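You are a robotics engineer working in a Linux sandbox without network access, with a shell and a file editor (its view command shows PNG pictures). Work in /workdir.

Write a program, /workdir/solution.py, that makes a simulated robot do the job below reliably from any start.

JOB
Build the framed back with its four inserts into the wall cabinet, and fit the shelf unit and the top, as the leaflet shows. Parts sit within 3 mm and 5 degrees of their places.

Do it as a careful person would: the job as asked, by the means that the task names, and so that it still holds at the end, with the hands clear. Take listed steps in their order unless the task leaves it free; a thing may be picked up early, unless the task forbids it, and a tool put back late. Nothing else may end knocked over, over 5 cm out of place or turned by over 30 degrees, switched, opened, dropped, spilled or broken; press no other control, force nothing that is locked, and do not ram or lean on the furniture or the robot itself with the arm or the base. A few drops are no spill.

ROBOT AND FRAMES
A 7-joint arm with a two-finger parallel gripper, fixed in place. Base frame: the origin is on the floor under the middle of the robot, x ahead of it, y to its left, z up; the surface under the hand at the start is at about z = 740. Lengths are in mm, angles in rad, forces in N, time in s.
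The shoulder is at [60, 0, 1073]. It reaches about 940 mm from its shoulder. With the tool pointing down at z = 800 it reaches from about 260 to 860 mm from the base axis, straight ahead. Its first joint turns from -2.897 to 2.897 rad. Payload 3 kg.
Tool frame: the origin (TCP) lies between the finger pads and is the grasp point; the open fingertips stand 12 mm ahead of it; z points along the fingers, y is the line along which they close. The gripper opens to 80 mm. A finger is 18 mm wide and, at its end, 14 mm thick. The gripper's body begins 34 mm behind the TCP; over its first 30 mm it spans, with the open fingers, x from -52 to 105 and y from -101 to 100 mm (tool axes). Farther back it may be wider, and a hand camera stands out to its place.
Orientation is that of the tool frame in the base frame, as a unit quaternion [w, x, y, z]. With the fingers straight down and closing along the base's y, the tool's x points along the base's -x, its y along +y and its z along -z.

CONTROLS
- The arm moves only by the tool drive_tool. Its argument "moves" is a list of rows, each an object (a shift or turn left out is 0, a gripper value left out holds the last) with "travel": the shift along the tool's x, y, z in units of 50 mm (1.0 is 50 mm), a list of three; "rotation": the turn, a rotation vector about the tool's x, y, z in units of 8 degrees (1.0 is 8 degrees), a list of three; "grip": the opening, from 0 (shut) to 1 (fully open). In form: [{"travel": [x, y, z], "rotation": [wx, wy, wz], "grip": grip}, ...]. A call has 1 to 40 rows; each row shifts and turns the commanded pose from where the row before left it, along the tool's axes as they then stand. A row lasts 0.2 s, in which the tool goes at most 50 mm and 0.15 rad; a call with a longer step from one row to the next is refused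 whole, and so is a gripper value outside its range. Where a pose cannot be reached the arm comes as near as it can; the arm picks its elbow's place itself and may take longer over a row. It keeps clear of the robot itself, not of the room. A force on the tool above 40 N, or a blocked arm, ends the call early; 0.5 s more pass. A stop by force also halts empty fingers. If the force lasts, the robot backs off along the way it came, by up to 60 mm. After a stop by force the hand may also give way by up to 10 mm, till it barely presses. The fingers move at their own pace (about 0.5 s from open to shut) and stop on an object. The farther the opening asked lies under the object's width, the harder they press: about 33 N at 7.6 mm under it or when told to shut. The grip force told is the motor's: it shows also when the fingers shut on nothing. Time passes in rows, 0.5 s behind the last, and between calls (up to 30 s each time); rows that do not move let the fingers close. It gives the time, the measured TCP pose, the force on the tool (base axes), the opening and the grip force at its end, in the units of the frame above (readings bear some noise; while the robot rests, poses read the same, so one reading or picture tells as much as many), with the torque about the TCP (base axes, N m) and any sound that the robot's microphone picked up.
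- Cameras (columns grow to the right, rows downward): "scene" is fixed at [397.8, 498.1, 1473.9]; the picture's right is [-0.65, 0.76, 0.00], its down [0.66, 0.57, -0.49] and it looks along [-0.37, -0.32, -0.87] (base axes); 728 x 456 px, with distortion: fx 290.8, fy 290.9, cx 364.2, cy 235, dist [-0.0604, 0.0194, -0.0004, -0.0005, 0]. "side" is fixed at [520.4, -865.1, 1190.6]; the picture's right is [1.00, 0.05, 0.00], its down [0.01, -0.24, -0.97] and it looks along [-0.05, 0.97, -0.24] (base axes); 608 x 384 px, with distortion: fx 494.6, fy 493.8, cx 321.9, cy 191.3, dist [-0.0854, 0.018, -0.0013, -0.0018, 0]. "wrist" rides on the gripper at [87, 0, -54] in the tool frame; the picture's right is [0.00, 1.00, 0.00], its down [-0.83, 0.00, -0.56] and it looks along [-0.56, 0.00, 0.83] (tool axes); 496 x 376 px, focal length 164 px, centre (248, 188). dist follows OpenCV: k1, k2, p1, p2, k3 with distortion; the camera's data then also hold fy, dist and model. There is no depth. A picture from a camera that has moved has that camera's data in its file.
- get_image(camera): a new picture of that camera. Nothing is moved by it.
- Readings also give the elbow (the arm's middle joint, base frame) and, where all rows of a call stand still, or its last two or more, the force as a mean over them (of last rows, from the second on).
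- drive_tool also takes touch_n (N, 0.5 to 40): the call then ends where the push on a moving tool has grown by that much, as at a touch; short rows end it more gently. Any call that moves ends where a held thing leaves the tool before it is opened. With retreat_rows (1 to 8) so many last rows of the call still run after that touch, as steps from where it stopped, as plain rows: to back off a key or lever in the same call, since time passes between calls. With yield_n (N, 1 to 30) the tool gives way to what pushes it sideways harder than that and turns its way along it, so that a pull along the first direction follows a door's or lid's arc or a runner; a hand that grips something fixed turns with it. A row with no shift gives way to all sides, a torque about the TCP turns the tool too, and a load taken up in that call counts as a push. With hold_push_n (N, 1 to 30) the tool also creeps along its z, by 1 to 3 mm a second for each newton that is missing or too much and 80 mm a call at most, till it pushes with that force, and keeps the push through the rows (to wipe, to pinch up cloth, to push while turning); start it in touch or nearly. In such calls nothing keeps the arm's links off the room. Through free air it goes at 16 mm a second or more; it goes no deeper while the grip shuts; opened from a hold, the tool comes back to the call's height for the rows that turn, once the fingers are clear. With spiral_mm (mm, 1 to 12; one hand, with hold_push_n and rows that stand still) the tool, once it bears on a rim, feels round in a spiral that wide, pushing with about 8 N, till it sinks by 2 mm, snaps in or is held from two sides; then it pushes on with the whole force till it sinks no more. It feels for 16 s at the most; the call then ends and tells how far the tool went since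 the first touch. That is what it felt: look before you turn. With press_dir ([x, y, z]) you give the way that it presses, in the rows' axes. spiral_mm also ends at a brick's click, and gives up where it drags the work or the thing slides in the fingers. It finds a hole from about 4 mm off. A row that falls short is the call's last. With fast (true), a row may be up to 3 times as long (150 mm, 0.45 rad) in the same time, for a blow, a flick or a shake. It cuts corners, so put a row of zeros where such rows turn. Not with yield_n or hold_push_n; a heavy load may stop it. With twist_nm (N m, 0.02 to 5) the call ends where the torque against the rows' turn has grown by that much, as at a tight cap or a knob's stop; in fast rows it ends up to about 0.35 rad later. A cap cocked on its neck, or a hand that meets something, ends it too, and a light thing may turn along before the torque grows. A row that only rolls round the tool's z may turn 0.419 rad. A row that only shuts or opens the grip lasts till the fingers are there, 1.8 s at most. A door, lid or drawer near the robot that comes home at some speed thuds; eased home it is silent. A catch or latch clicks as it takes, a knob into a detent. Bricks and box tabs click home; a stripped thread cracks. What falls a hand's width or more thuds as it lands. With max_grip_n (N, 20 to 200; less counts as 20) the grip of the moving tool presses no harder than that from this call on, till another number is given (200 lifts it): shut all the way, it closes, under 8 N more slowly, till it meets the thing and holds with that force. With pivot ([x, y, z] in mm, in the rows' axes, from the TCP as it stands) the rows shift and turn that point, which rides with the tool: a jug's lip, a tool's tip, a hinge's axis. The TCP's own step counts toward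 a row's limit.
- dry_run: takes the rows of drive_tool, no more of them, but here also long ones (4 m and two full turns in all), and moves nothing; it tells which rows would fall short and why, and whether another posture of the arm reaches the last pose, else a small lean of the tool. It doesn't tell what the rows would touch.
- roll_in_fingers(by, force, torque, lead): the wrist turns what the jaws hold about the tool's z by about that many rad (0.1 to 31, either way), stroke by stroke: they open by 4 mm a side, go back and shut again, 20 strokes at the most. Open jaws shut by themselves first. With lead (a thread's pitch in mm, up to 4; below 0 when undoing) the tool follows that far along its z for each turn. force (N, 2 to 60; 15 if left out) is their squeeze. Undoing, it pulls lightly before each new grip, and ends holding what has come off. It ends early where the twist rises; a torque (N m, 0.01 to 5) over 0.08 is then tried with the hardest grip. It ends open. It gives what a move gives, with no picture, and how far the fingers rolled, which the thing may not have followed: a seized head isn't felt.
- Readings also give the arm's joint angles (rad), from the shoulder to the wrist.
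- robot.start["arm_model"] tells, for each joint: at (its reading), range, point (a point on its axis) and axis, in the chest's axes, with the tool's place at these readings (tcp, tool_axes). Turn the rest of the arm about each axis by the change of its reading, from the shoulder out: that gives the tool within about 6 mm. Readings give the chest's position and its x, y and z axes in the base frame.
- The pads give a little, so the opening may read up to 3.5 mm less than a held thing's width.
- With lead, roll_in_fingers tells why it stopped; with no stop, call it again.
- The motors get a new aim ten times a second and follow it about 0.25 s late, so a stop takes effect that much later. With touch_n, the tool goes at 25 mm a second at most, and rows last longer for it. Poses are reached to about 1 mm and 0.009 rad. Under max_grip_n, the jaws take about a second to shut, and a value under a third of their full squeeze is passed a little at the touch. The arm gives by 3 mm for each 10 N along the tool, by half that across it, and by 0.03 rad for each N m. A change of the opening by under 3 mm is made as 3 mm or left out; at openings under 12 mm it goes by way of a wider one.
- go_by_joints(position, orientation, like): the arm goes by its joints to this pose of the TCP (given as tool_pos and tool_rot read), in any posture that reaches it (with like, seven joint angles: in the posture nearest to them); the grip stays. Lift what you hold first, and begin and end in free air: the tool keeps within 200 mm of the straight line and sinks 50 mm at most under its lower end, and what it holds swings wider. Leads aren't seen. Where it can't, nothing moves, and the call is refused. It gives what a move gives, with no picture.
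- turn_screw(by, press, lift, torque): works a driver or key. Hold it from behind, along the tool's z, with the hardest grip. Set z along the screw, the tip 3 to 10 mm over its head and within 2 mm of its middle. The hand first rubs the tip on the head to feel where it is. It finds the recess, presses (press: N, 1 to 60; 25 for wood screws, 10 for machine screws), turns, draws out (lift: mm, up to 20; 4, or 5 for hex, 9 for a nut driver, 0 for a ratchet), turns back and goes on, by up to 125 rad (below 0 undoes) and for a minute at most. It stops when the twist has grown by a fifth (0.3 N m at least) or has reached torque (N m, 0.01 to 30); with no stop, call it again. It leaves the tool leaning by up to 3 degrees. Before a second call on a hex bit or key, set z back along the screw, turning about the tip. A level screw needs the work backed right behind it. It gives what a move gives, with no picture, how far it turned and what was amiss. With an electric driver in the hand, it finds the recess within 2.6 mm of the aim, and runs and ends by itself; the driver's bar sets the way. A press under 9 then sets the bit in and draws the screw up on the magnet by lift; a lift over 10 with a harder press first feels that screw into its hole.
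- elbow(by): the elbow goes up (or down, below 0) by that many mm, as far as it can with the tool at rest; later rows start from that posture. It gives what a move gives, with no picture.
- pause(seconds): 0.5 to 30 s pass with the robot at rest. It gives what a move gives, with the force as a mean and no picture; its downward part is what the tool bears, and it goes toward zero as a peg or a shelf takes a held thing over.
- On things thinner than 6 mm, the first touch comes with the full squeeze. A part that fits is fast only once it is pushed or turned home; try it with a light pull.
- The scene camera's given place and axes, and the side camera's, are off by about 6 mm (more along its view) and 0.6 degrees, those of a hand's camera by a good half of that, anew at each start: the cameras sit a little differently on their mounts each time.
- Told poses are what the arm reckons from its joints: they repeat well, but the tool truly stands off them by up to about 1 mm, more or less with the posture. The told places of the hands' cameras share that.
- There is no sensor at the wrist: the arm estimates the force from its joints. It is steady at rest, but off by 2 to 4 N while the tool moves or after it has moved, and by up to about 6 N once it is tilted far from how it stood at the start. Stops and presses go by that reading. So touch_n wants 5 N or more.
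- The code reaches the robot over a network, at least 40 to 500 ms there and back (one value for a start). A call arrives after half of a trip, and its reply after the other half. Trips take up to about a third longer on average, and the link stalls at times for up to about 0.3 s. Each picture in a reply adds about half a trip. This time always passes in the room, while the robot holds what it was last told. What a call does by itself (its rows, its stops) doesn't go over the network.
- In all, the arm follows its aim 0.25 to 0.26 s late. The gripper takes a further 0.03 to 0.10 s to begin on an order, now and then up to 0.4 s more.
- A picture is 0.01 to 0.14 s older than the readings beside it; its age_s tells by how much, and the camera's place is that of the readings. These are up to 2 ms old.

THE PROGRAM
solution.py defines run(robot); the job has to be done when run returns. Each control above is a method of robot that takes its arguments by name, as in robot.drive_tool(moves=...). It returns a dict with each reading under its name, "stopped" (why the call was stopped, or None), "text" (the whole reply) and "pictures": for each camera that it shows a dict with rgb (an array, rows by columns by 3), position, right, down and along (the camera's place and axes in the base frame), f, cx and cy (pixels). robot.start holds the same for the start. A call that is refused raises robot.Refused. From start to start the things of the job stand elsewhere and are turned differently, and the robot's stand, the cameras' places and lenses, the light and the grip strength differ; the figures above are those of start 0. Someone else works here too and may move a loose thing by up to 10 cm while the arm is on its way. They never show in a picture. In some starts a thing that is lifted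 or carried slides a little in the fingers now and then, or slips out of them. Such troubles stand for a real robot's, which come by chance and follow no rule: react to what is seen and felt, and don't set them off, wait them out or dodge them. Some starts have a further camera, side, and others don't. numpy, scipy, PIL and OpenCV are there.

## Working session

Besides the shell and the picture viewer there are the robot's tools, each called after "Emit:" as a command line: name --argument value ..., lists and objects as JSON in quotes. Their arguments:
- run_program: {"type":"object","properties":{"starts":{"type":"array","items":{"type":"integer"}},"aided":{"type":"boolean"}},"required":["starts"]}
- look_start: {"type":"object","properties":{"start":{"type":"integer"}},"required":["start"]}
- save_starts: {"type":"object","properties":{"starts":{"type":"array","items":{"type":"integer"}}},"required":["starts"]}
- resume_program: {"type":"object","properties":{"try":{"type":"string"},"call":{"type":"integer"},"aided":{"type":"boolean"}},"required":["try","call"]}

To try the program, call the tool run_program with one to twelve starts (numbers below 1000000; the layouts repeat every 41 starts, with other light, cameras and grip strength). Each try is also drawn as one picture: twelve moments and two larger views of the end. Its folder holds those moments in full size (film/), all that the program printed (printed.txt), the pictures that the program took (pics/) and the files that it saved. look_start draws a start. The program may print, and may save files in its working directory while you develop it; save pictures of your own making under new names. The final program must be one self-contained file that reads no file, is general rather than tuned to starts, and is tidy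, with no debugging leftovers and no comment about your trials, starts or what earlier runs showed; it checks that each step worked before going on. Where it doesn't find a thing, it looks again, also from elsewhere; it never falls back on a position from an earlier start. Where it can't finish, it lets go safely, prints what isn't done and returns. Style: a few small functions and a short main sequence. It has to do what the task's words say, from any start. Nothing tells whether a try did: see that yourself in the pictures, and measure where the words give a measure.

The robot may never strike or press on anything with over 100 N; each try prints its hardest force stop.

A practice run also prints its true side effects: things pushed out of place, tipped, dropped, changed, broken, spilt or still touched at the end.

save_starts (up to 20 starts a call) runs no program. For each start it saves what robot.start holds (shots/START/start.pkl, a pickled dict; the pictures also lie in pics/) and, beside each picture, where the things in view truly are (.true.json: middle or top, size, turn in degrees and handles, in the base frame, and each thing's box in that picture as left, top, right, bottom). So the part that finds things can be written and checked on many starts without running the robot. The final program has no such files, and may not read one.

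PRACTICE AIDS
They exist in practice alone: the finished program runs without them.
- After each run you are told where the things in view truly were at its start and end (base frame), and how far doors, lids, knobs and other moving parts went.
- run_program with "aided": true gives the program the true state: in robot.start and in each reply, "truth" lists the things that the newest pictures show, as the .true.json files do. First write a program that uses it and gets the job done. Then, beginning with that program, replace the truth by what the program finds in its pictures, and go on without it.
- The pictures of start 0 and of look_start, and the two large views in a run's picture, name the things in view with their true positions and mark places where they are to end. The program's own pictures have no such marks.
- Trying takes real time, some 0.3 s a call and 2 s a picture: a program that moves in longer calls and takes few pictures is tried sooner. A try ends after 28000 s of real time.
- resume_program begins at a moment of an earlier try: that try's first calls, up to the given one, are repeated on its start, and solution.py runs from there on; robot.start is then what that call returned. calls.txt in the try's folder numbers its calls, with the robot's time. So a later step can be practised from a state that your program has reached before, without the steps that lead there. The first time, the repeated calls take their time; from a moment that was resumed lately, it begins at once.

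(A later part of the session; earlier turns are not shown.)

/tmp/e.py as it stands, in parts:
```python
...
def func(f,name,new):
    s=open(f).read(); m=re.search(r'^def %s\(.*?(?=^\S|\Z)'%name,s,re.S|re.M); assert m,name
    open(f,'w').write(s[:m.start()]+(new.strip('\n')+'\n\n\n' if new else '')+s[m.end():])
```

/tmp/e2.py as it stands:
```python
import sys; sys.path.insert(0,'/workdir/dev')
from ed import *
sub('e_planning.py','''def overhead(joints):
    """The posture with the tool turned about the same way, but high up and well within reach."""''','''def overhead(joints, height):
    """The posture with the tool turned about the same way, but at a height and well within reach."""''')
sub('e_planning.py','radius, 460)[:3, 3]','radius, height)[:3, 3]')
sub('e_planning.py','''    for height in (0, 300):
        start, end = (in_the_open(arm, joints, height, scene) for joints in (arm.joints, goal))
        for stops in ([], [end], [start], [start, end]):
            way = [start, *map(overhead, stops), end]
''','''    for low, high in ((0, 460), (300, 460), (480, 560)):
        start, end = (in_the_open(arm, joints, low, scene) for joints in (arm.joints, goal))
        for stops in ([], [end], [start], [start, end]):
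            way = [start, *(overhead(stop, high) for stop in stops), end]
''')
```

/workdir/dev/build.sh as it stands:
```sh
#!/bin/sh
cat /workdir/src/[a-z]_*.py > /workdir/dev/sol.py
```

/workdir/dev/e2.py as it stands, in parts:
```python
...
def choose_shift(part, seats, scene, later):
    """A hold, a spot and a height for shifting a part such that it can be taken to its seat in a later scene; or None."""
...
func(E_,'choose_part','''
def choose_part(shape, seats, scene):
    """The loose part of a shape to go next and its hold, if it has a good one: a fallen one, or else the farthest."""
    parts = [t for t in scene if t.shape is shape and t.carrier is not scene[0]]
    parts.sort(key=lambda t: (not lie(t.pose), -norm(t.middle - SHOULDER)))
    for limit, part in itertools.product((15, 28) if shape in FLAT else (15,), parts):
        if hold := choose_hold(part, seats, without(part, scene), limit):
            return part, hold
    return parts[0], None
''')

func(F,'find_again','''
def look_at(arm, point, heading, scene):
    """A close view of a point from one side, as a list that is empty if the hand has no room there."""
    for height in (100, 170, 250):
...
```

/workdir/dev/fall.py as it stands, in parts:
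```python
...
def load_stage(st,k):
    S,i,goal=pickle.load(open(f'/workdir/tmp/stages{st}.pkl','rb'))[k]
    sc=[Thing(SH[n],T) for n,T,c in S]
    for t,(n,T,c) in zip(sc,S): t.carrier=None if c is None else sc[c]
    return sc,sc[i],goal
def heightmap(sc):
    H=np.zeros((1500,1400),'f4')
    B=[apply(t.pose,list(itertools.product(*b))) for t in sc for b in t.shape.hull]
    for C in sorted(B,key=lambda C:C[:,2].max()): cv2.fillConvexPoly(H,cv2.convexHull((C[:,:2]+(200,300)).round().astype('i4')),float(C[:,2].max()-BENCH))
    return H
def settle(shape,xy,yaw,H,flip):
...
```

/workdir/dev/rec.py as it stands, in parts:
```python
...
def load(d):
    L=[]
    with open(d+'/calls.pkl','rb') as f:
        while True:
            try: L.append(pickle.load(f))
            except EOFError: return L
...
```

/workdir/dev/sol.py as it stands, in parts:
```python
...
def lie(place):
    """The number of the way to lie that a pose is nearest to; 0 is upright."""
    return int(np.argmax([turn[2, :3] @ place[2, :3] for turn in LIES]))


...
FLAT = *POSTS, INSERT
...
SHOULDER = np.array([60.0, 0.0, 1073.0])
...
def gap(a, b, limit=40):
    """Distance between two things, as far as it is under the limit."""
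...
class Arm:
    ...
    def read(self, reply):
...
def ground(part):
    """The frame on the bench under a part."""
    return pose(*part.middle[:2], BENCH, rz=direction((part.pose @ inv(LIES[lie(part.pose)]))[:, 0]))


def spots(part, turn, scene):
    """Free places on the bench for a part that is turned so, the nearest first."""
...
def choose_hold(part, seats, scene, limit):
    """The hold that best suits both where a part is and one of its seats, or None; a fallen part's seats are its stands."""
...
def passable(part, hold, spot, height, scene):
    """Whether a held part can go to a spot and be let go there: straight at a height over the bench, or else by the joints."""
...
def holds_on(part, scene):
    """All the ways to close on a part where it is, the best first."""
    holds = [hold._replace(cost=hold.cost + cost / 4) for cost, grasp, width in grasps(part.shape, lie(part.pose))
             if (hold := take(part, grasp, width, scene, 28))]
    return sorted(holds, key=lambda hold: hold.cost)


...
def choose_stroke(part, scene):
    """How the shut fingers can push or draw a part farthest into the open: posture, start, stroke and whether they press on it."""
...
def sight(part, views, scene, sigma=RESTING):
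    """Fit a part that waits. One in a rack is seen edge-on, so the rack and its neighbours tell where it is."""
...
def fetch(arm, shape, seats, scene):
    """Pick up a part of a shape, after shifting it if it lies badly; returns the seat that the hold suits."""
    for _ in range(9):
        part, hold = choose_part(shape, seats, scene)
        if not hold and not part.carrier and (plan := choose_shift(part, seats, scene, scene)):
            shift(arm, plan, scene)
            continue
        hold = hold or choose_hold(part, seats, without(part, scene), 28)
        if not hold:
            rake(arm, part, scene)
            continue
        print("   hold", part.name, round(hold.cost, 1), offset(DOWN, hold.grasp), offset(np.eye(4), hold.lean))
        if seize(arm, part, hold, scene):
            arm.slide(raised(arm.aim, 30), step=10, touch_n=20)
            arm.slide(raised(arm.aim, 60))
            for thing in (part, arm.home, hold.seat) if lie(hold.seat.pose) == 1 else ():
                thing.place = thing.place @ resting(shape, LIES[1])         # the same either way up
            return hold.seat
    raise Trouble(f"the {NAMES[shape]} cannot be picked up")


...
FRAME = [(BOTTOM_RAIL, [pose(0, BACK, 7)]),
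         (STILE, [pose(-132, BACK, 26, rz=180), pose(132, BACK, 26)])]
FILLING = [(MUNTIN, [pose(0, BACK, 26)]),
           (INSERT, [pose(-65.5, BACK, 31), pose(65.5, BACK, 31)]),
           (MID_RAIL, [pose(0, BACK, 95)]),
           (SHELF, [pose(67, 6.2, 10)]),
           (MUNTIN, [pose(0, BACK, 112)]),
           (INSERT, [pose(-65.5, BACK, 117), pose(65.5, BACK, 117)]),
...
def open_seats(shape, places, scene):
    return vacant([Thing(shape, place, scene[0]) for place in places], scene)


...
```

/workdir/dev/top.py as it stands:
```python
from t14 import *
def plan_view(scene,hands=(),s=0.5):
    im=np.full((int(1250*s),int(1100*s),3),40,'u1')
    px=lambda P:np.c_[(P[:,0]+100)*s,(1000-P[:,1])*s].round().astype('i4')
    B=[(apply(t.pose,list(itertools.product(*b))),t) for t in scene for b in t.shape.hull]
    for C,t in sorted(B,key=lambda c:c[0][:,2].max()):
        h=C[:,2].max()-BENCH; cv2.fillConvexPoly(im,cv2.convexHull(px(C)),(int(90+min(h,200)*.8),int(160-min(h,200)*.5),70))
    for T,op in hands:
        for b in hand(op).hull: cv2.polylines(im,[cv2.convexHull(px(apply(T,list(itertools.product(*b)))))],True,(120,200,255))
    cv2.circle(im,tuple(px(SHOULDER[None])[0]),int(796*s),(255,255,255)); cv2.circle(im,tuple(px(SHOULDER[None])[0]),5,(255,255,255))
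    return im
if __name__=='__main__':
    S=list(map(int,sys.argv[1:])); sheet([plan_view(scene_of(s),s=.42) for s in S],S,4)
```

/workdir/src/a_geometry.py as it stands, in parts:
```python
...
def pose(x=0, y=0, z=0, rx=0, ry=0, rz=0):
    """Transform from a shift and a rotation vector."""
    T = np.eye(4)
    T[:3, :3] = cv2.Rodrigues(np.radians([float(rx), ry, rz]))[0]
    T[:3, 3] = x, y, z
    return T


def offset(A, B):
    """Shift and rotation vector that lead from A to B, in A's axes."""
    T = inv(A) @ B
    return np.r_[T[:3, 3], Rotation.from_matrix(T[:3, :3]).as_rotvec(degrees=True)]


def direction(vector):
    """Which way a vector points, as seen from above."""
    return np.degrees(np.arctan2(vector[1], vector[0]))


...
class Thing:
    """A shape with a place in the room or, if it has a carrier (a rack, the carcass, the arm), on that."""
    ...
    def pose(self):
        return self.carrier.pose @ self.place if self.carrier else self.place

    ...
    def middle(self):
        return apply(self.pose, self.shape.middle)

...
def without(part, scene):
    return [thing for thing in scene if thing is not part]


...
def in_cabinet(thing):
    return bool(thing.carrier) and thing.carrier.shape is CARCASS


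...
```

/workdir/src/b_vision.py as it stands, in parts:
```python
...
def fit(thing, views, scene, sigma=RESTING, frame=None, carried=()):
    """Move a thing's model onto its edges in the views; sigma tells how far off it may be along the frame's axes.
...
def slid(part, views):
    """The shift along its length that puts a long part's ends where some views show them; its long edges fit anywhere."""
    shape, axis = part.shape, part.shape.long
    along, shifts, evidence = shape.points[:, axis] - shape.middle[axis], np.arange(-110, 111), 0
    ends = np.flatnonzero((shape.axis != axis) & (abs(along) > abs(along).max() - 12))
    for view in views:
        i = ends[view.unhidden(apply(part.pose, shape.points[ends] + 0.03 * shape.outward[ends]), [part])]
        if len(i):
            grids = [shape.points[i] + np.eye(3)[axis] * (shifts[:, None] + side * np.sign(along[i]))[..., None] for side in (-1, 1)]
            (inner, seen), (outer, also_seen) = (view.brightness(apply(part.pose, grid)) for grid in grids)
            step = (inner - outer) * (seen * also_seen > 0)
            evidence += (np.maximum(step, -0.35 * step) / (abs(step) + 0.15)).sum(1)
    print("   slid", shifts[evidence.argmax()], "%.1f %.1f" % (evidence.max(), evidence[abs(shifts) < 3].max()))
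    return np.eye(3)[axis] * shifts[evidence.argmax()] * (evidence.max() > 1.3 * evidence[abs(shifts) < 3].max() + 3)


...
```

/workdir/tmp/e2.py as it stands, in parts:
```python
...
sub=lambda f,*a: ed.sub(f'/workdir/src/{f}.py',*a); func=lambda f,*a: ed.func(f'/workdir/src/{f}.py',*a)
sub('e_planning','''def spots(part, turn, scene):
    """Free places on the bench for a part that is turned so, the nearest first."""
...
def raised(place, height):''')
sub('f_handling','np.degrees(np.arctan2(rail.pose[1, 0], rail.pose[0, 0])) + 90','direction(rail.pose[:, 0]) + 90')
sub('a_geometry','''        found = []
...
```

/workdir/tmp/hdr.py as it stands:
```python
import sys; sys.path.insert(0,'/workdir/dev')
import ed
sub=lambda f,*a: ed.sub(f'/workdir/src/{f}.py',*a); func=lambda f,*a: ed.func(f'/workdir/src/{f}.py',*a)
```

```bash
cd /workdir && cat src/d_survey.py; cat dev/t113.py dev/t114.py
```

```text
# ---------------------------------------------------------------- survey

def viewpoint(azimuth, radius, height, heading=0, pitch=0, roll=0):
    """Tool pose in polar coordinates about the shoulder; with heading 0 the camera looks outward."""
    return (pose(*SHOULDER[:2], BENCH + height, rz=np.clip(azimuth, -95, 95)) @ pose(x=radius, rz=heading)
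            @ pose(ry=pitch) @ pose(rx=roll) @ DOWN)


def look_from(arm, tools):
    views = []
    for tool in tools:
        for joints in itertools.islice(postures(tool), 1):
            with contextlib.suppress(Unreachable):
                arm.swing(joints)
                views.append(arm.look())
    return views


def calibrate(arm, carcass, views):
    """Find how the camera sits on the hand, such that all views agree on the carcass; returns whether enough show it."""
    for sigma in ((5, 5, 4, 0.4, 0.4, 0.6), (1.5, 1.5, 1.5, 0.2, 0.2, 0.2), (0.5, 0.5, 0.5, 0.1, 0.1, 0.1)):
        seen = []
        for view in views:
            twin = Thing(CARCASS, carcass.pose)
            if fit(twin, [view], [], sigma) > 0.45:
                edges = Edges(view, twin, [], twin.pose)
                seen.append((view.tool, inv(view.camera) @ twin.pose, edges.jacobian, *edges.errors()[:2]))
        if len(seen) < 4:
            return False

        def disagreement(x):
            mount, place = MOUNT @ pose(*x[:6]), carcass.pose @ pose(*x[6:])
            misses = [np.sqrt(weight) * (jacobian @ offset(tool @ mount @ relative, place) - error)
                      for tool, relative, jacobian, error, weight in seen]
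            return np.r_[*misses, x[:6] / (4, 4, 4, 0.4, 0.4, 0.4), (place[2, 3] - BENCH) / 2]

        x = least_squares(disagreement, np.zeros(12), loss="soft_l1", f_scale=0.4).x
        arm.mount[:], carcass.pose = MOUNT @ pose(*x[:6]), carcass.pose @ pose(*x[6:])
    return True


def grooves(thing, views, scene):
    """Above 0 if the narrow faces of a rail or stile are darker along their middles just where its model has grooves."""
    shape, total = thing.shape, 0
    length, across = (2, 0) if shape is STILE else (0, 2)
    for rim, inward in ((shape.low, 1), (shape.high, -1)):
        grid = np.zeros((3, 41, 3)) + shape.middle
        grid[..., length] += np.linspace(-0.7, 0.7, 41) * (shape.high - shape.middle)[length]
        grid[..., 1], grid[..., across] = [[-4.3], [0], [4.3]], rim[across] - 0.05 * inward
        sign = 1 if distance(grid[1, 20], shape.boxes) > 1 else -1
        grid = apply(thing.pose, grid)
        for view in views:
            level, weight = view.brightness(grid)
            weight = weight.min(0) * view.unhidden(grid[0], [thing] + scene) * view.unhidden(grid[2], [thing] + scene)
            total += sign * weight ** 4 @ (level[0] / 2 + level[2] / 2 - level[1] - 0.045)
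    return total


def whole(insert, views, scene):
    """Whether a view shows the middle of an insert's face, and no dark line runs along it."""
    x, z = np.meshgrid(np.linspace(-25, 25, 11), np.linspace(19, 50, 32))
    grid, depths = apply(insert.pose, np.dstack([x, 0 * x, z])), [(0, 1)]
    for view in views:
        level, weight = view.brightness(grid)
        if view.unhidden(grid.reshape(-1, 3) + (0, 0, 5), scene).all():
            depths.append((weight.min(), np.median(np.median(level, 0) - level.min(0))))
    print("    crack", np.round(max(depths), 2))
    return max(depths)[1] < 0.15


def apart(thing, scene, slack):
    """Whether a thing keeps out of the bench and all other things, but for some slack."""
    return apply(thing.pose, thing.shape.points)[:, 2].min() > BENCH - 2 * slack and all(
        gap(thing, other, 0) > -slack and distance(apply(inv(other.pose), thing.middle), other.shape.hull) > -2.5
        and norm(thing.middle - other.middle) > 15 for other in scene)


def twins(shape, place):
    """The poses in which a shape has nearly the same outline as in this one."""
    middle, overturned = pose(*shape.middle), place @ resting(shape, LIES[1])
    if shape in (BOTTOM_RAIL, TOP_RAIL) and lie(place):
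        return place, overturned
    place = overturned if shape in REVERSIBLE and lie(place) == 1 else place
    return (place, place @ middle @ pose(rz=180) @ inv(middle))[:1 if shape in (*SYMMETRIC, LEAFLET) else 2]


def locate(thing, guesses, views, others, least=0.8):
    """Place a thing among others at the best of some guesses, each a likeness and a pose; returns whether any is good."""
    best = (least, None)
    for likeness, guess in sorted(guesses, key=lambda guess: -guess[0]):
        level = abs(guess[2, :3]).max() > 0.99999
        for twin in (Thing(thing.shape, place) for place in twins(thing.shape, guess)):
            if likeness + 0.9 > best[0] and apart(twin, others, 8):
                score = [fit(twin, views, others, sigma) for sigma in ((RESTING,) if level else TUMBLED)][-1]
                merit = likeness + score * apart(twin, others, 3.5) - 0.04 * (not level)
                grooved = thing.shape in (*RAILS, STILE) and not (thing.shape is MID_RAIL and lie(twin.pose) > 1)
                if (grooved and grooves(twin, views, others) <= 0
                        or thing.shape is INSERT and lie(guess) > 3 and not whole(twin, views, others)):
                    merit -= 0.5
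                print("   ", thing.name, lie(guess), round(likeness, 2), round(merit, 2), twin.middle.round(), twin.pose[2, :3])
                best = max(best, (merit, twin.pose), key=lambda b: b[0])
    thing.place = best[1]
    return best[1] is not None


def filled(rack, contents):
    """A rack with its contents, as one shape."""
    return Shape([*rack.hull, *(apply(place, box.T).T.round(2) for shape, place in contents for box in shape.hull)])


CONTENTS = {INSERT_RACK: [(INSERT, pose(0, y, 3)) for y in (-75, -25, 25, 75)],
            POST_RACK: [(MUNTIN, pose(0, -81, 5)), (MUNTIN, pose(0, -27, 5)),
                        (STILE, pose(0, 27, 5, rz=180)), (STILE, pose(0, 81, 5))]}


def find_rails(views, centre, scene):
    """The three rails, or none. They look much alike, so their places are chosen together."""
    options = [], [], []
    for shape, found in zip(RAILS, options):
        for likeness, guess in candidates(shape, pose(z=BENCH), views, centre, 560):
            rail = Thing(shape, guess)
            if apart(rail, scene, 8) and (merit := likeness + fit(rail, views, scene)) > 0.95 and apart(rail, scene, 3.5):
                found.append((merit + np.clip(grooves(rail, views, scene), -2, 2) / 7, rail))
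    trios = sorted(itertools.product(*options), key=lambda trio: -sum(merit for merit, _ in trio))
    trios = ([rail for _, rail in trio] for trio in trios)
    return next((rails for rails in trios if all(apart(rail, without(rail, rails), 3.5) for rail in rails)), [])


def find_things(views, scene):
    """Add the things that the views show and the scene lacks."""
    centre = apply(pose(*scene[0].middle, rz=bearing(scene[0].middle)), (150, 0, 0))
    for shape in (LEAFLET, TOP, SHELF, *CONTENTS, *RAILS[:1], SCRAP):
        if shape in RAILS and not first(shape, scene):
            scene += find_rails(views, centre, scene)
        elif not first(shape, scene):
            contents = CONTENTS.get(shape, ())
            thing = Thing(filled(shape, contents) if contents else shape)
            rest = pose(z=BENCH + 3, rx=-30) if shape is LEAFLET else pose(z=BENCH)
            if locate(thing, candidates(thing.shape, rest, views, centre, 560), views, scene, 1.1 if shape is SCRAP else 0.8):
                thing.shape = shape
                scene += [thing] + [Thing(part, place, thing) for part, place in contents]


def circle(arm, thing):
    """Views of a thing from all sides."""
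    azimuth, radius = bearing(thing.middle), norm((thing.middle - SHOULDER)[:2])
    return look_from(arm, [viewpoint(azimuth, radius, 320, heading) for heading in (-90, 0, 90, 180)]
                     + [viewpoint(azimuth + a, min(radius + 200, 640), 400, 180, 20, 0.7 * a) for a in (22, -22)])


def find_carcass(arm, scene):
    """Find the carcass and calibrate the camera on it, which then tells its front from its back; returns the views taken."""
    azimuth, carcass, views = bearing(arm.pose[:3, 3]), Thing(CARCASS), []
    arm.slide(raised(arm.aim, max(0, BENCH + 390 - arm.pose[2, 3])))
    for turns, least in (((-36, 0, 36), 0.68), ((-70, -18, 18, 70), 0.5)):
        views += look_from(arm, [viewpoint(azimuth + a, 420, 390, -a / 2) for a in turns])
        guesses = candidates(CARCASS, pose(z=BENCH), views, viewpoint(azimuth, 480, 0)[:2, 3], 550)
        if locate(carcass, guesses, views, scene, least):
            views += circle(arm, carcass)
            if calibrate(arm, carcass, views) and locate(carcass, [(0.3, carcass.pose)], views, scene):
                calibrate(arm, carcass, views)
                scene.append(carcass)
                return views
            arm.mount[:] = MOUNT
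    raise Trouble("the carcass is not found")


def survey(arm, scene):
    """Fill the scene with all things on the bench; the carcass leads the list."""
    views = find_carcass(arm, scene)
    for turns in ((), (-30, 30), (15, -15)):
        azimuths = bearing(scene[0].middle) + np.array(turns)
        views += look_from(arm, [viewpoint(a, 600, 390, heading) for a in azimuths for heading in (-80, 0, 80)])
        find_things(views, scene)
        missing = [NAMES[shape] for shape in (LEAFLET, TOP, SHELF, *CONTENTS, *RAILS) if not first(shape, scene)]
        if not missing:
            scene.append(Thing(FURNITURE, first(POST_RACK, scene).pose))
            return
    raise Trouble("not found: " + ", ".join(missing))


"""planner coverage for falls in and around the carcass"""
from fall import *
def solve_case(sc,part,seats):
    o=without(part,sc); H=heightmap(o); log=[]
    for k in range(5):
        if choose_hold(part,seats,o,15): return log+['hold']
        if p:=choose_shift(part,seats,sc,sc): return log+['shift' if p[0] is part else 'other']
        if choose_hold(part,seats,o,28): return log+['hold28']
        p=choose_stroke(part,o)
        if not p: return log+['STUCK']
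        log.append(('press' if p[3] else 'push')+'%d'%norm(p[2]))
        xy=part.middle[:2]+p[2][:2]*(.5 if p[3] else 1); T=settle(part.shape,xy,direction(part.pose[:,part.shape.long]),H,0)
        part.place=T if T is not None else pose(*xy-part.middle[:2])@part.pose
    return log+['LONG']
if __name__=='__main__':
  res=[]; seed=int(sys.argv[1]); dice=np.random.default_rng(seed); n=0
  while n<int(sys.argv[2]):
    st=int(dice.choice(LAYOUTS)); k=int(dice.choice([1,3,4,5,8,9,10,10]))
    try: sc,part,_=load_stage(st,k)
    except Exception: continue
    H=heightmap(without(part,sc)); xy=apply(sc[0].pose,(dice.uniform(-200,200),dice.uniform(-140,110),0))[:2]
    T=settle(part.shape,xy,dice.uniform(0,360),H,dice.integers(2))
    if T is None or not on_bench(Thing(part.shape,T),sc): continue
    part.place,part.carrier=T,None
    if min(gap(part,t) for t in without(part,sc))<-1: continue
    sh,pl=next(s for s in (FRAME+FILLING)[::1 if k<8 else -1] if s[0] is part.shape); t0=time.time(); n+=1
    with contextlib.redirect_stdout(io.StringIO()): r=solve_case(sc,part,open_seats(sh,pl,sc))
    print(st,k,part.name,apply(inv(sc[0].pose)@T,part.shape.middle).round(),round(direction((inv(sc[0].pose)@T)[:,part.shape.long])),r,round(time.time()-t0),flush=True)
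    res.append((st,k,T,r)); pickle.dump(res,open(f'/workdir/tmp/near{seed}.pkl','wb'))
from t113 import *
ims=[];lab=[]
for seed in sys.argv[1:]:
  for st,k,T,r in pickle.load(open(f'/workdir/tmp/near{seed}.pkl','rb')):
    if r[-1] not in('LONG','STUCK'): continue
    sc,part,_=load_stage(st,k); part.place,part.carrier=T,None; o=without(part,sc); C=inv(sc[0].pose)
    t0=time.time(); H=holds_on(part,o); S=strokes(part,o); t1=time.time(); p=choose_stroke(part,o)
    print(st,k,part.name,'holds',len(H),'now',round(freedom(part,o)),[(round(g),*(C[:2,:3]@s).round().astype(int).tolist()) for g,s in S[:5]],len(S),p and (C[:2,:3]@p[2]).round(),round(t1-t0),round(time.time()-t1))
    im=plan_view(sc,s=.8,hands=[(p[1],0)] if p else ()); px=lambda P:np.c_[(P[:,0]+100)*.8,(1000-P[:,1])*.8].round().astype('i4')
    cv2.polylines(im,[cv2.convexHull(px(apply(T,part.shape.points)))],True,(255,255,0),1); x,y=px(part.middle[None])[0].clip(200,660)
    ims.append(im[y-200:y+200,x-200:x+200]); lab.append(f'{st} k{k}')
sheet(ims,lab,4,scale=.85)
```

```bash
cd /workdir/dev && ls ../tmp/near*.pkl && cat fall.py && cat > t115.py <<'E'
from t113 import *
for seed in sys.argv[1:]:
  for st,k,T,r in pickle.load(open(f'/workdir/tmp/near{seed}.pkl','rb')):
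    if r[-1] not in('LONG','STUCK'): continue
    sc,part,_=load_stage(st,k); part.place,part.carrier=T,None; o=without(part,sc); C=inv(sc[0].pose)
    H=holds_on(part,o)
    if not H: continue
    sh,pl=next(s for s in (FRAME+FILLING)[::1 if k<8 else -1] if s[0] is part.shape); seats=open_seats(sh,pl,sc)
    way=lie(part.pose); t0=time.time()
    print(st,k,part.name,'way',way,'up',T[2,:3].round(2),'holds',[round(h.cost,1) for h in H[:14]],r)
    S=list(itertools.islice(spots(part,LIES[way],o),0,400,20))
    print('  spots',len(S))
    for s in S[:8]:
        h=choose_hold(s,seats,o,28)
        ps=[(height,i) for height in (0.5,50,130,None) for i,hold in enumerate(H[:12]) if h and h.cost<12 and passable(part,hold,s,height,o)][:2]
        print('   ',offset(ground(part),ground(s))[[0,1,5]].round(),h and round(h.cost,1),ps,round(time.time()-t0),flush=True)
E
timeout 550 python3 t115.py $(ls ../tmp/near*.pkl | sed 's/.*near//;s/.pkl//')
```

```text
../tmp/near0.pkl
../tmp/near1.pkl
"""Synthetic falls: scenes at each step, and crude resting poses."""
from top import *
def clone(sc):
    new=[Thing(t.shape,t.place.copy()) for t in sc]
    for a,b in zip(sc,new): b.carrier=new[sc.index(a.carrier)] if a.carrier else None
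    return new
def stages(st):
    import t14; t14.out=''; sol.shift=t14.fake_shift
    scene=scene_of(st); out=[]
    with contextlib.redirect_stdout(io.StringIO()):
      for sh,seats in FRAME+FILLING:
        for _ in seats:
            fr=open_seats(sh,seats,scene)
            if len(riders(scene[0],scene))==3: make_room(None,FILLING,scene)
            part,h=choose_part(sh,fr,scene); o=without(part,scene); seat=fr[0]
            if not h and not part.carrier and (p:=choose_shift(part,fr,scene,scene)): t14.fake_shift(None,p,scene); part,h=choose_part(sh,fr,scene)
            h=h or choose_hold(part,fr,o,28)
            if h: seat=h.seat
            out.append(([(t.name,t.place.copy(),scene.index(t.carrier) if t.carrier else None) for t in scene],scene.index(part),seat.middle))
            part.carrier,part.place=scene[0],seat.place
    return out
def load_stage(st,k):
    S,i,goal=pickle.load(open(f'/workdir/tmp/stages{st}.pkl','rb'))[k]
    sc=[Thing(SH[n],T) for n,T,c in S]
    for t,(n,T,c) in zip(sc,S): t.carrier=None if c is None else sc[c]
    return sc,sc[i],goal
def heightmap(sc):
    H=np.zeros((1500,1400),'f4')
    B=[apply(t.pose,list(itertools.product(*b))) for t in sc for b in t.shape.hull]
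    for C in sorted(B,key=lambda C:C[:,2].max()): cv2.fillConvexPoly(H,cv2.convexHull((C[:,:2]+(200,300)).round().astype('i4')),float(C[:,2].max()-BENCH))
    return H
def settle(shape,xy,yaw,H,flip):
    flat=pose(rz=90*(shape in POSTS))@LIES[4+flip]; P=np.concatenate([np.stack(np.meshgrid(*[np.linspace(a,b,int((b-a)/4)+2) for a,b in box]),-1).reshape(-1,3) for box in shape.hull])-shape.middle
    def h(p,r):
        R=pose(rz=yaw)@pose(ry=p)@pose(rx=r)@flat; Q=apply(R,P); u=(Q[:,:2]+xy+(200,300)).round().astype(int)
        return (H[u[:,1].clip(0,1499),u[:,0].clip(0,1399)]-Q[:,2]).max(),R
    p=r=0
    for s in (6,3,1,.3):
        while True:
            c=min(((h(p+a*s,r+b*s)[0],abs(a)+abs(b),p+a*s,r+b*s) for a in(-1,0,1) for b in(-1,0,1)))
            if c[1]==0: break
            p,r=c[2:]
    z,R=h(p,r); return (pose(*xy,BENCH+z+.2)@R@pose(*-shape.middle)) if z<45 and abs(p)<35 and abs(r)<60 else None
LAST={1:2,2:2,3:8,4:10,5:10}
def cases(st,k,n,seed=0):
    dice=np.random.default_rng(st*100+k+seed*10000); sc,part,goal=load_stage(st,k); H=heightmap(without(part,sc)); out=[]
    while len(out)<n:
        c=part.middle[:2]+(goal[:2]-part.middle[:2])*(dice.uniform(0,.6) if dice.random()<.35 else 0); a=dice.uniform(0,360)
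        if part.shape in RAILS: xy=c+dice.normal(size=2)*25; a=pp(part.pose)[5]+dice.normal()*25
        else: xy=c+pose(rz=a)[:2,0]*dice.uniform(20,part.shape.radius*1.9); a+=dice.normal()*25
        T=settle(part.shape,xy,a,H,dice.integers(2))
        if T is not None and on_bench(Thing(part.shape,T),sc): out.append(T)
    return out
def case_scene(st,k,T):
    sc,part,_=load_stage(st,LAST.get(k,k)); part.place,part.carrier=T,None
    sh,pl=next(s for s in (FRAME+FILLING)[::1 if LAST.get(k,k)<8 else -1] if s[0] is part.shape)
    return sc,part,open_seats(sh,pl,sc)
LAYOUTS=sorted(int(f.split('scene')[-1][:-4]) for f in glob.glob('/workdir/tmp/scene*.pkl'))
if __name__=='__main__':
    for st in LAYOUTS[int(sys.argv[1])::2]:
        pickle.dump(stages(st),open(f'/workdir/tmp/stages{st}.pkl','wb'))
        pickle.dump({k:cases(st,k,2) for k in (0,1,2,3,4,6)},open(f'/workdir/tmp/falls{st}.pkl','wb'))
13 1 stile way 5 up [ 0.   -0.97 -0.23] holds [np.float64(-0.8), np.float64(0.2), np.float64(0.6), np.float64(1.1), np.float64(1.6), np.float64(1.6), np.float64(1.6), np.float64(1.7), np.float64(2.3), np.float64(3.2), np.float64(5.1), np.float64(6.1), np.float64(7.1), np.float64(7.5)] ['push36', 'push36', 'push36', 'push36', 'push36', 'LONG']
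  spots 7
    [-220.  -70.   -0.] None [] 1
    [-220. -160.   25.] None [] 1
    [ -35. -300.  -25.] None [] 1
    [  35. -300.  -60.] None [] 1
    [-160. -300.   25.] None [] 1
    [-110. -300.   90.] None [] 1
    [-300. -300.   25.] None [] 1
11 1 stile way 5 up [ 0.04 -0.98  0.21] holds [np.float64(-0.4), np.float64(0.1), np.float64(0.4), np.float64(0.8), np.float64(0.9), np.float64(1.5), np.float64(1.7), np.float64(1.7), np.float64(1.9), np.float64(2.0), np.float64(2.1), np.float64(2.1), np.float64(2.5), np.float64(2.6)] ['STUCK']
  spots 3
    [ 35. 110.  25.] None [] 1
    [110. 220. -25.] None [] 1
    [110. 300.  25.] None [] 1
31 1 stile way 4 up [0. 1. 0.] holds [np.float64(3.1), np.float64(3.1), np.float64(3.2), np.float64(3.2), np.float64(3.2), np.float64(3.2), np.float64(3.3), np.float64(3.3), np.float64(3.3), np.float64(3.3), np.float64(3.3), np.float64(3.3), np.float64(3.4), np.float64(3.4)] ['push36', 'push36', 'push36', 'push36', 'push36', 'LONG']
  spots 1
    [ 0. -0.  0.] None [] 1
5 1 stile way 5 up [ 0.   -0.96 -0.26] holds [np.float64(-1.2), np.float64(-1.1), np.float64(-1.1), np.float64(-1.1), np.float64(-1.0), np.float64(-1.0), np.float64(-1.0), np.float64(-1.0), np.float64(-0.9), np.float64(-0.9), np.float64(-0.9), np.float64(-0.8), np.float64(-0.8), np.float64(-0.8)] ['push72', 'push36', 'push36', 'push36', 'push36', 'LONG']
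  spots 8
    [ 0. 35. 25.] None [] 1
    [-110.  110.   25.] None [] 1
    [-110.   35.   90.] None [] 1
    [160. 220.  25.] None [] 1
    [220. 220.  25.] None [] 2
    [-160.  300.  -25.] None [] 2
    [300. 220.  25.] None [] 2
    [-300.  300.   -0.] None [] 2
2 3 muntin way 5 up [ 0. -1.  0.] holds [np.float64(3.1), np.float64(3.1), np.float64(3.2), np.float64(3.2), np.float64(3.2), np.float64(3.2), np.float64(3.3), np.float64(3.3), np.float64(3.4), np.float64(4.3), np.float64(5.0), np.float64(6.4), np.float64(7.3), np.float64(8.1)] ['push36', 'push36', 'push36', 'push36', 'push36', 'LONG']
  spots 12
    [-0.  0. -0.] None [] 1
    [  -0. -160.  -60.] None [] 1
    [220.  35.  25.] None [] 1
    [220. 110.  -0.] None [] 1
    [-220.   35.  -60.] None [] 1
    [220.  35.  90.] None [] 1
    [-300.   35.  -25.] None [] 1
    [-300.    0.   60.] None [] 1
```

```bash
cd /workdir && (cat tmp/hdr.py; cat <<'E'
func('e_planning','choose_part','''def choose_part(shape, seats, scene):
    """The loose part of a shape to go next, and its hold if it has a good one.

    One that has fallen against the carcass has to go first; else a fallen one is preferred, and then the farthest.
    """
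    parts = [thing for thing in scene if thing.shape is shape and not in_cabinet(thing)]
    parts.sort(key=lambda part: (bool(part.carrier and not lie(part.pose)), -norm(part.middle - SHOULDER)))
    parts = [part for part in parts if not part.carrier and gap(part, scene[0]) < 10] or parts
    for limit, part in itertools.product((15, 28) if shape in FLAT else (15,), parts):
        if hold := choose_hold(part, seats, without(part, scene), limit):
            return part, hold
    return parts[0], None
''')
sub('f_handling','''        if not hold and not part.carrier and (plan := choose_shift(part, seats, scene, scene)):
''','''        later = [thing for thing in scene if thing.shape is not shape or in_cabinet(thing)]
        if not hold and not part.carrier and (plan := choose_shift(part, seats, scene, later)):
''')
E
) > tmp/e2.py; python3 tmp/e2.py; dev/build.sh; cd dev; cat > t116.py <<'E'
from t113 import *
def solve2(sc,part,seats):
    o=without(part,sc); H=heightmap(o); log=[]
    for k in range(5):
        later=[t for t in sc if t.shape is not part.shape or in_cabinet(t)]
        if choose_hold(part,seats,o,15): return log+['hold']
        if gap(part,sc[0])>=10 and len(later)<len(sc)-1: 
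            for t in sc[:]:
                if t is not part and t not in later: sc.remove(t)
            o=without(part,sc); log.append('later'); continue
        if p:=choose_shift(part,seats,sc,later): return log+['shift' if p[0] is part else 'other']
        if choose_hold(part,seats,o,28): return log+['hold28']
        p=choose_stroke(part,o)
        if not p: return log+['STUCK']
        log.append(('press' if p[3] else 'push')+'%d'%norm(p[2]))
        xy=part.middle[:2]+p[2][:2]*(.5 if p[3] else 1); T=settle(part.shape,xy,direction(part.pose[:,part.shape.long]),H,0)
        part.place=T if T is not None else pose(*xy-part.middle[:2])@part.pose
    return log+['LONG']
if __name__=='__main__':
 for seed in sys.argv[1:]:
  for st,k,T,r in pickle.load(open(f'/workdir/tmp/near{seed}.pkl','rb')):
    if r[-1] not in('LONG','STUCK'): continue
    sc,part,_=load_stage(st,k); part.place,part.carrier=T,None
    sh,pl=next(s for s in (FRAME+FILLING)[::1 if k<8 else -1] if s[0] is part.shape); t0=time.time()
    with contextlib.redirect_stdout(io.StringIO()): r=solve2(sc,part,open_seats(sh,pl,sc))
    print(st,k,part.name,r,round(time.time()-t0),flush=True)
E
(timeout 550 python3 t116.py 0 > ../tmp/o0.txt &  timeout 550 python3 t116.py 1 > ../tmp/o1.txt; wait); cat ../tmp/o0.txt ../tmp/o1.txt
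```

```text
23 8 muntin ['push36', 'press36', 'push36', 'STUCK'] 89
13 1 stile ['shift'] 3
32 4 insert ['other'] 3
11 1 stile ['shift'] 3
31 1 stile ['later', 'shift'] 3
36 3 muntin ['push36', 'push36', 'shift'] 41
5 1 stile ['later', 'hold'] 0
2 3 muntin ['later', 'shift'] 4
```

```bash
cd /workdir/dev && cat t109.py; ls t11*.py; cat t110.py 2>/dev/null | head -40; cat use.sh; cat wrapper.py
```

```text
"""lengthwise check on the recorded far views of loose parts"""
from rp import *
def share(thing,views,scene):
    sets=[e for v in views if len((e:=Edges(v,thing,scene,np.eye(4))).edge)]
    return sum(e.errors()[2].sum() for e in sets)/(3+sum(e.worth.sum() for e in sets))
cases=[]
if not os.path.exists('/workdir/tmp/len_cases.pkl'):
  for run in sorted(os.listdir('/workdir/runs')):
    if not run.startswith('037'): continue
    L=open(f'/workdir/runs/{run}/log.txt').read().split('\n'); vs=None
    for i,l in enumerate(L):
        if l.startswith('STEP') and l.split()[2] in('bottom','middle','top','shelf') and L[i+1].startswith('   hold'):
            a,sc=state(run,int(L[i-1].split()[-1])); vs=vs or views_of(run,a.mount,True); name=l.split(None,2)[2]
            j=next(k for k in range(i,len(L)) if 'far fit' in L[k]); ids=[int(x.split()[0][1:]) for x in L[i:j] if x.endswith('picture')]
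            cases.append((run,name,[vs[k] for k in ids],[(t.name,t.pose) for t in sc]))
  pickle.dump(cases,open('/workdir/tmp/len_cases.pkl','wb'))
cases=pickle.load(open('/workdir/tmp/len_cases.pkl','rb'))
if __name__=='__main__':
  for run,name,views,S in cases:
    sc=[Thing(SH[n],T) for n,T in S]; part=next(t for t in sc if t.name==name); o=without(part,sc); s0=fit(part,views,o); out=[]; t0=time.time()
    for inj in (0,7,-15,30,-70):
        p=Thing(part.shape,part.pose@pose(inj)); s=fit(p,views,o); err=offset(part.pose,p.pose)[0]
        tw=max((Thing(p.shape,p.pose@pose(x)) for x in range(-110,111,4) if abs(x)>5),key=lambda t:share(t,views,o)); m=fit(tw,views,o)
        out.append('%4.0f %.2f %+.2f %4.0f'%(err,s,m-s,offset(part.pose,tw.pose)[0]))
    print(run[-3:],name[:8].ljust(8),len(views),' | '.join(out),'%.1f'%((time.time()-t0)/5))
t11.py
t110.py
t111.py
t112.py
t113.py
t114.py
t115.py
t116.py
from t109 import *
def parts(thing,views,scene):
    out=np.zeros(4)
    for v in views:
        e=Edges(v,thing,scene,np.eye(4))
        if len(e.edge):
            c=e.errors()[2]; cross=thing.shape.axis[np.searchsorted(thing.shape.edge,e.edge)]!=0
            out+=c[~cross].sum(),e.worth[~cross].sum(),c[cross].sum(),e.worth[cross].sum()
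    return out
T=[]
for run,name,views,S in cases:
    if name=='shelf unit': continue
    sc=[Thing(SH[n],T_) for n,T_ in S]; part=next(t for t in sc if t.name==name); o=without(part,sc); fit(part,views,o)
    T.append((run[-3:],name,np.array([parts(Thing(part.shape,part.pose@pose(x)),views,o) for x in range(-110,111)])))
pickle.dump(T,open('/workdir/tmp/len_tab.pkl','wb'))
X=np.arange(-110,111)
for run,name,A in T:
    o=''
    for w in (1,3,6):
        m=A[:,0]-.5*A[:,1]+w*(A[:,2]-.5*A[:,3]); far=abs(X)>3; k=np.argmax(np.where(far,m,-1e9))
        o+=' | %4d %6.1f %6.1f %4d'%(X[m.argmax()],m[109:112].min(),m[109:112].min()-m[k],X[k])
    print(run,name[:8].ljust(8),A[110].round(),o)
#!/bin/sh
# use.sh 'RESUME=...' 'STOP=3' ... : writes the dev solution.py
cd /workdir/dev; ./build.sh; cp wrapper.py ../solution.py; for a in "$@"; do echo "$a" >> ../solution.py; done
import sys; sys.path.insert(0,'/workdir/dev')
import rec, sol, numpy as np, os
RESUME=None      # state file
STOP=99          # number of parts after which to end
DROPS=lambda start: {}   # step -> 'low' or 'swing': practice drops
GYM=None         # start -> [(part name, kind)]: drop and recover parts without building
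class Stop(Exception): pass
def main(robot):
    install,survey,fetch,state=sol.install,sol.survey,sol.fetch,[]
    start=int(os.getcwd().split('start')[-1]); drops=DROPS(start); dice=np.random.default_rng(start)
    def logged(arm,shape,seats,scene):
        n=len(sol.riders(scene[0],scene))
        rec.save(robot,arm,scene)
        if n>=(STOP(start) if callable(STOP) else STOP): raise Stop
        print('STEP',n,sol.NAMES[shape]); install(arm,shape,seats,scene)
    def begin(arm,scene):
        state[:]=arm,scene
        if RESUME: scene[:]=rec.restore(arm,RESUME)[0]; arm.aim=arm.pose
        else: survey(arm,scene)
    def clumsy(arm,shape,seats,scene):
        seat=fetch(arm,shape,seats,scene); kind=drops.pop(len(sol.riders(scene[0],scene)),None)
        if GYM:
            if not only: only.append(arm.load)
            elif sol.in_cabinet(seat): sol.put_back(arm,scene); raise Stop
        if kind:
            print('! practice drop',kind)
            if kind=='low': arm.slide(sol.pose(*arm.aim[:3,0]*dice.uniform(-14,14))@sol.raised(arm.aim,dice.uniform(-30,0))@sol.pose(rx=dice.uniform(-2,2)),step=10)
            elif kind=='lay':
                S=[s for s in sol.itertools.islice(sol.spots(arm.home,np.eye(4),scene),400) if min(sol.gap(s,t,60) for t in scene)>45]; dice.shuffle(S)
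                for s in S:
                    tool=sol.raised(s.pose,10)@sol.pose(rx=dice.choice([-14,14]))@sol.inv(arm.load.place); q=sol.reach(tool,100,45,scene,6)[1]
                    if q is not None: sol.travel(arm,q,scene); arm.slide(tool,step=20); break
                load,arm.load=arm.load,None; arm.grip(45); arm.slide(sol.raised(arm.aim,80)); arm.grip(0); arm.load=load; raise sol.Dropped()
            else:
                way=(seat.middle-arm.load.middle)*dice.uniform(0.1,0.45); arm.slide(sol.raised(arm.aim,130),step=30)
                arm.slide(sol.pose(way[0],way[1])@sol.raised(arm.aim,0)@sol.pose(rx=dice.uniform(-6,6)),step=30)
            load,arm.load=arm.load,None; arm.grip(40); arm.grip(0); arm.load=load; raise sol.Dropped()
        return seat
    only=[]; choose=sol.choose_part; build=sol.build
    def chosen(shape,seats,scene):
        if not only: return choose(shape,seats,scene)
        p=only[0]; return p,sol.choose_hold(p,seats,sol.without(p,scene),15)
    def gym(arm,steps,scene):
        for n,(name,kind) in enumerate(GYM(start)):
            shape,places=next(s for s in sol.FRAME+sol.FILLING if sol.NAMES[s[0]].startswith(name)); only.clear(); drops[0]=kind
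            rec.save(robot,arm,scene); print('STEP',n,name)
            try: install(arm,shape,sol.open_seats(shape,places,scene),scene)
            except Stop: print('! OK',name)
            except sol.Trouble as t:
                print('! FAIL',name,t); rec.save(robot,arm,scene)
                if arm.load: sol.release(arm,sol.Thing(arm.load.shape,arm.load.pose),scene)
        raise Stop
    if GYM: sol.choose_part,sol.build=chosen,gym
    sol.install,sol.survey,sol.fetch=logged,begin,clumsy
    try: sol.run(robot); rec.save(robot,*state); print('! end')
    except Stop: print('! stopped')
    finally: sol.install,sol.survey,sol.fetch,sol.choose_part,sol.build=install,survey,fetch,choose,build
def run(robot): rec.wrap(main,robot)
```

```bash
cd /workdir && python3 - <<'E'
import re
p='src/b_vision.py'; s=open(p).read()
s=s.replace("""    along, shifts, evidence = shape.points[:, axis] - shape.middle[axis], np.arange(-110, 111), 0
    ends = np.flatnonzero((shape.axis != axis) & (abs(along) > abs(along).max() - 12))
""","""    along, shifts = shape.points[:, axis] - shape.middle[axis], np.arange(-110, 111)
    ends, evidence = np.flatnonzero((shape.axis != axis) & (abs(along) > abs(along).max() - 12)), np.zeros(len(shifts))
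""")
open(p,'w').write(s)
E
dev/build.sh; cd dev; cat > t117.py <<'E'
from t109 import *
for run,name,views,S in cases:
    if name=='shelf unit': continue
    sc=[Thing(SH[n],T) for n,T in S]; part=next(t for t in sc if t.name==name); o=without(part,sc); s0=fit(part,views,o); out=[]; t0=time.time()
    for inj in (0,3,7,-15,30,-70):
        p=Thing(part.shape,part.pose@pose(inj)); b=io.StringIO()
        with contextlib.redirect_stdout(b): s=sight(p,views,o)
        out.append('%5.1f %.2f'%(offset(part.pose,p.pose)[0],s))
    print(run[-3:],name[:8].ljust(8),len(views),' | '.join(out),'%.1f'%((time.time()-t0)/6))
E
timeout 550 python3 t117.py
```

```text
331 bottom r 2  -0.0 0.97 |   0.0 0.97 |  -0.1 0.97 |  -0.1 0.97 |  -0.1 0.97 |  -0.1 0.97 0.2
331 middle r 2   0.0 0.96 |   0.1 0.96 |   3.6 0.94 |   0.0 0.96 |   0.0 0.96 |   0.0 0.96 0.1
331 top rail 2  -0.1 0.97 |   0.8 0.97 |   2.5 0.97 |  -0.4 0.97 |  -0.4 0.97 | -66.6 0.82 0.1
331 top      1  -0.0 0.97 |  -0.0 0.97 |   5.7 0.95 |  -0.0 0.97 |  -0.0 0.97 |  -0.0 0.97 0.1
337 bottom r 2   0.0 0.98 |   0.1 0.98 |   0.0 0.98 |  -0.0 0.98 |   0.0 0.98 |  -0.0 0.98 0.3
337 middle r 2  -0.2 0.94 |  -0.1 0.94 |   7.3 0.93 |  -0.2 0.94 |  -0.2 0.94 |  -0.2 0.94 0.2
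337 top rail 2   0.0 0.97 |   0.0 0.97 |   0.0 0.97 |   0.0 0.97 |   0.0 0.97 |   0.0 0.97 0.2
342 bottom r 2  -0.0 0.96 |  -0.0 0.96 |   0.0 0.97 |  -0.0 0.97 |  -0.0 0.97 |  -0.0 0.97 0.1
342 middle r 2  -0.0 0.90 |   0.1 0.89 |  -0.0 0.90 |  -0.0 0.90 |  -0.0 0.90 |  -0.0 0.90 0.2
342 top rail 2  -0.0 0.96 |   0.0 0.96 |  -0.0 0.96 |  -0.0 0.96 |  -0.0 0.96 |  -0.0 0.96 0.2
342 top      1   0.2 0.95 |   0.2 0.95 |   0.3 0.95 |   0.2 0.95 |   0.2 0.95 |   0.2 0.95 0.1
345 bottom r 2  -0.0 0.98 |  -0.0 0.98 |  -0.0 0.98 |  -0.0 0.98 |  -0.0 0.98 |  -0.0 0.98 0.2
345 middle r 2   0.1 0.96 |   0.2 0.96 |   0.1 0.96 |   0.0 0.96 |   0.1 0.96 |   0.1 0.96 0.2
345 top rail 2  -0.0 0.97 |   0.0 0.97 |   0.0 0.97 |   0.0 0.97 |   0.0 0.97 |   0.0 0.97 0.1
345 top      1   0.1 0.96 |   0.3 0.96 |   0.5 0.96 |   0.0 0.96 |   0.1 0.96 |   0.0 0.96 0.1
352 middle r 2  -0.0 0.95 |   0.0 0.95 |  -0.0 0.95 |  -0.0 0.95 |  -0.0 0.95 |  -0.0 0.95 0.2
352 top rail 2   0.0 0.98 |   0.1 0.98 |   0.1 0.98 |   0.0 0.98 |   0.1 0.98 |   0.0 0.98 0.1
352 top      1   0.0 0.95 |   0.0 0.95 |   0.0 0.95 |   0.0 0.95 |  -0.0 0.95 |  -0.0 0.95 0.1
355 bottom r 2  -0.0 0.97 |  -0.0 0.97 |  -0.0 0.97 |  -0.0 0.97 |  -0.0 0.97 |  -0.0 0.97 0.2
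356 middle r 2  -0.0 0.93 |   2.5 0.93 |  -5.3 0.92 |  -5.3 0.92 |  -5.3 0.92 |  -5.0 0.92 0.2
356 top rail 2   0.0 0.98 |   0.0 0.98 |   0.1 0.98 |  -0.0 0.98 |  -0.0 0.98 |  -0.0 0.98 0.1
356 top      1   0.0 0.94 |   0.0 0.94 |   0.0 0.94 |   0.0 0.94 |   0.0 0.94 |   0.0 0.94 0.1
357 bottom r 2   0.0 0.97 |   0.1 0.97 |   0.0 0.97 |   0.0 0.97 |   0.0 0.97 |   0.1 0.97 0.1
357 middle r 2   0.0 0.93 |   0.0 0.92 |  -0.0 0.93 |  -0.0 0.92 |  -0.0 0.93 |  -0.0 0.93 0.2
359 middle r 2  -0.0 0.95 |  -0.0 0.95 |  -0.0 0.95 |  -0.0 0.95 |  -0.0 0.95 |  -0.0 0.95 0.2
361 bottom r 2  -0.0 0.92 |   0.0 0.92 |  -0.1 0.92 |  -0.1 0.92 |  -0.1 0.92 |  -0.1 0.92 0.2
361 middle r 2   0.2 0.93 |   0.4 0.93 |  -0.1 0.93 |   0.1 0.93 |   0.2 0.93 |   0.3 0.93 0.2
361 top rail 2  -0.0 0.98 |   0.1 0.98 |   0.1 0.98 |   0.0 0.98 |   0.0 0.98 |   0.0 0.98 0.1
361 top      1   0.1 0.95 |   0.1 0.95 |   0.1 0.95 |   0.1 0.96 |   0.1 0.96 |   0.1 0.96 0.1
367 middle r 2   0.0 0.96 |   0.1 0.96 |   0.0 0.96 |   0.0 0.96 |   0.0 0.96 |   0.0 0.96 0.2
367 top rail 2  -0.0 0.97 |   0.0 0.97 |  -0.1 0.97 |  -0.1 0.97 |  -0.0 0.97 |  -0.0 0.97 0.1
367 top      1  -0.2 0.95 |   0.0 0.95 |   0.2 0.95 |  -0.3 0.95 |  -0.3 0.95 |  -0.2 0.95 0.1
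```

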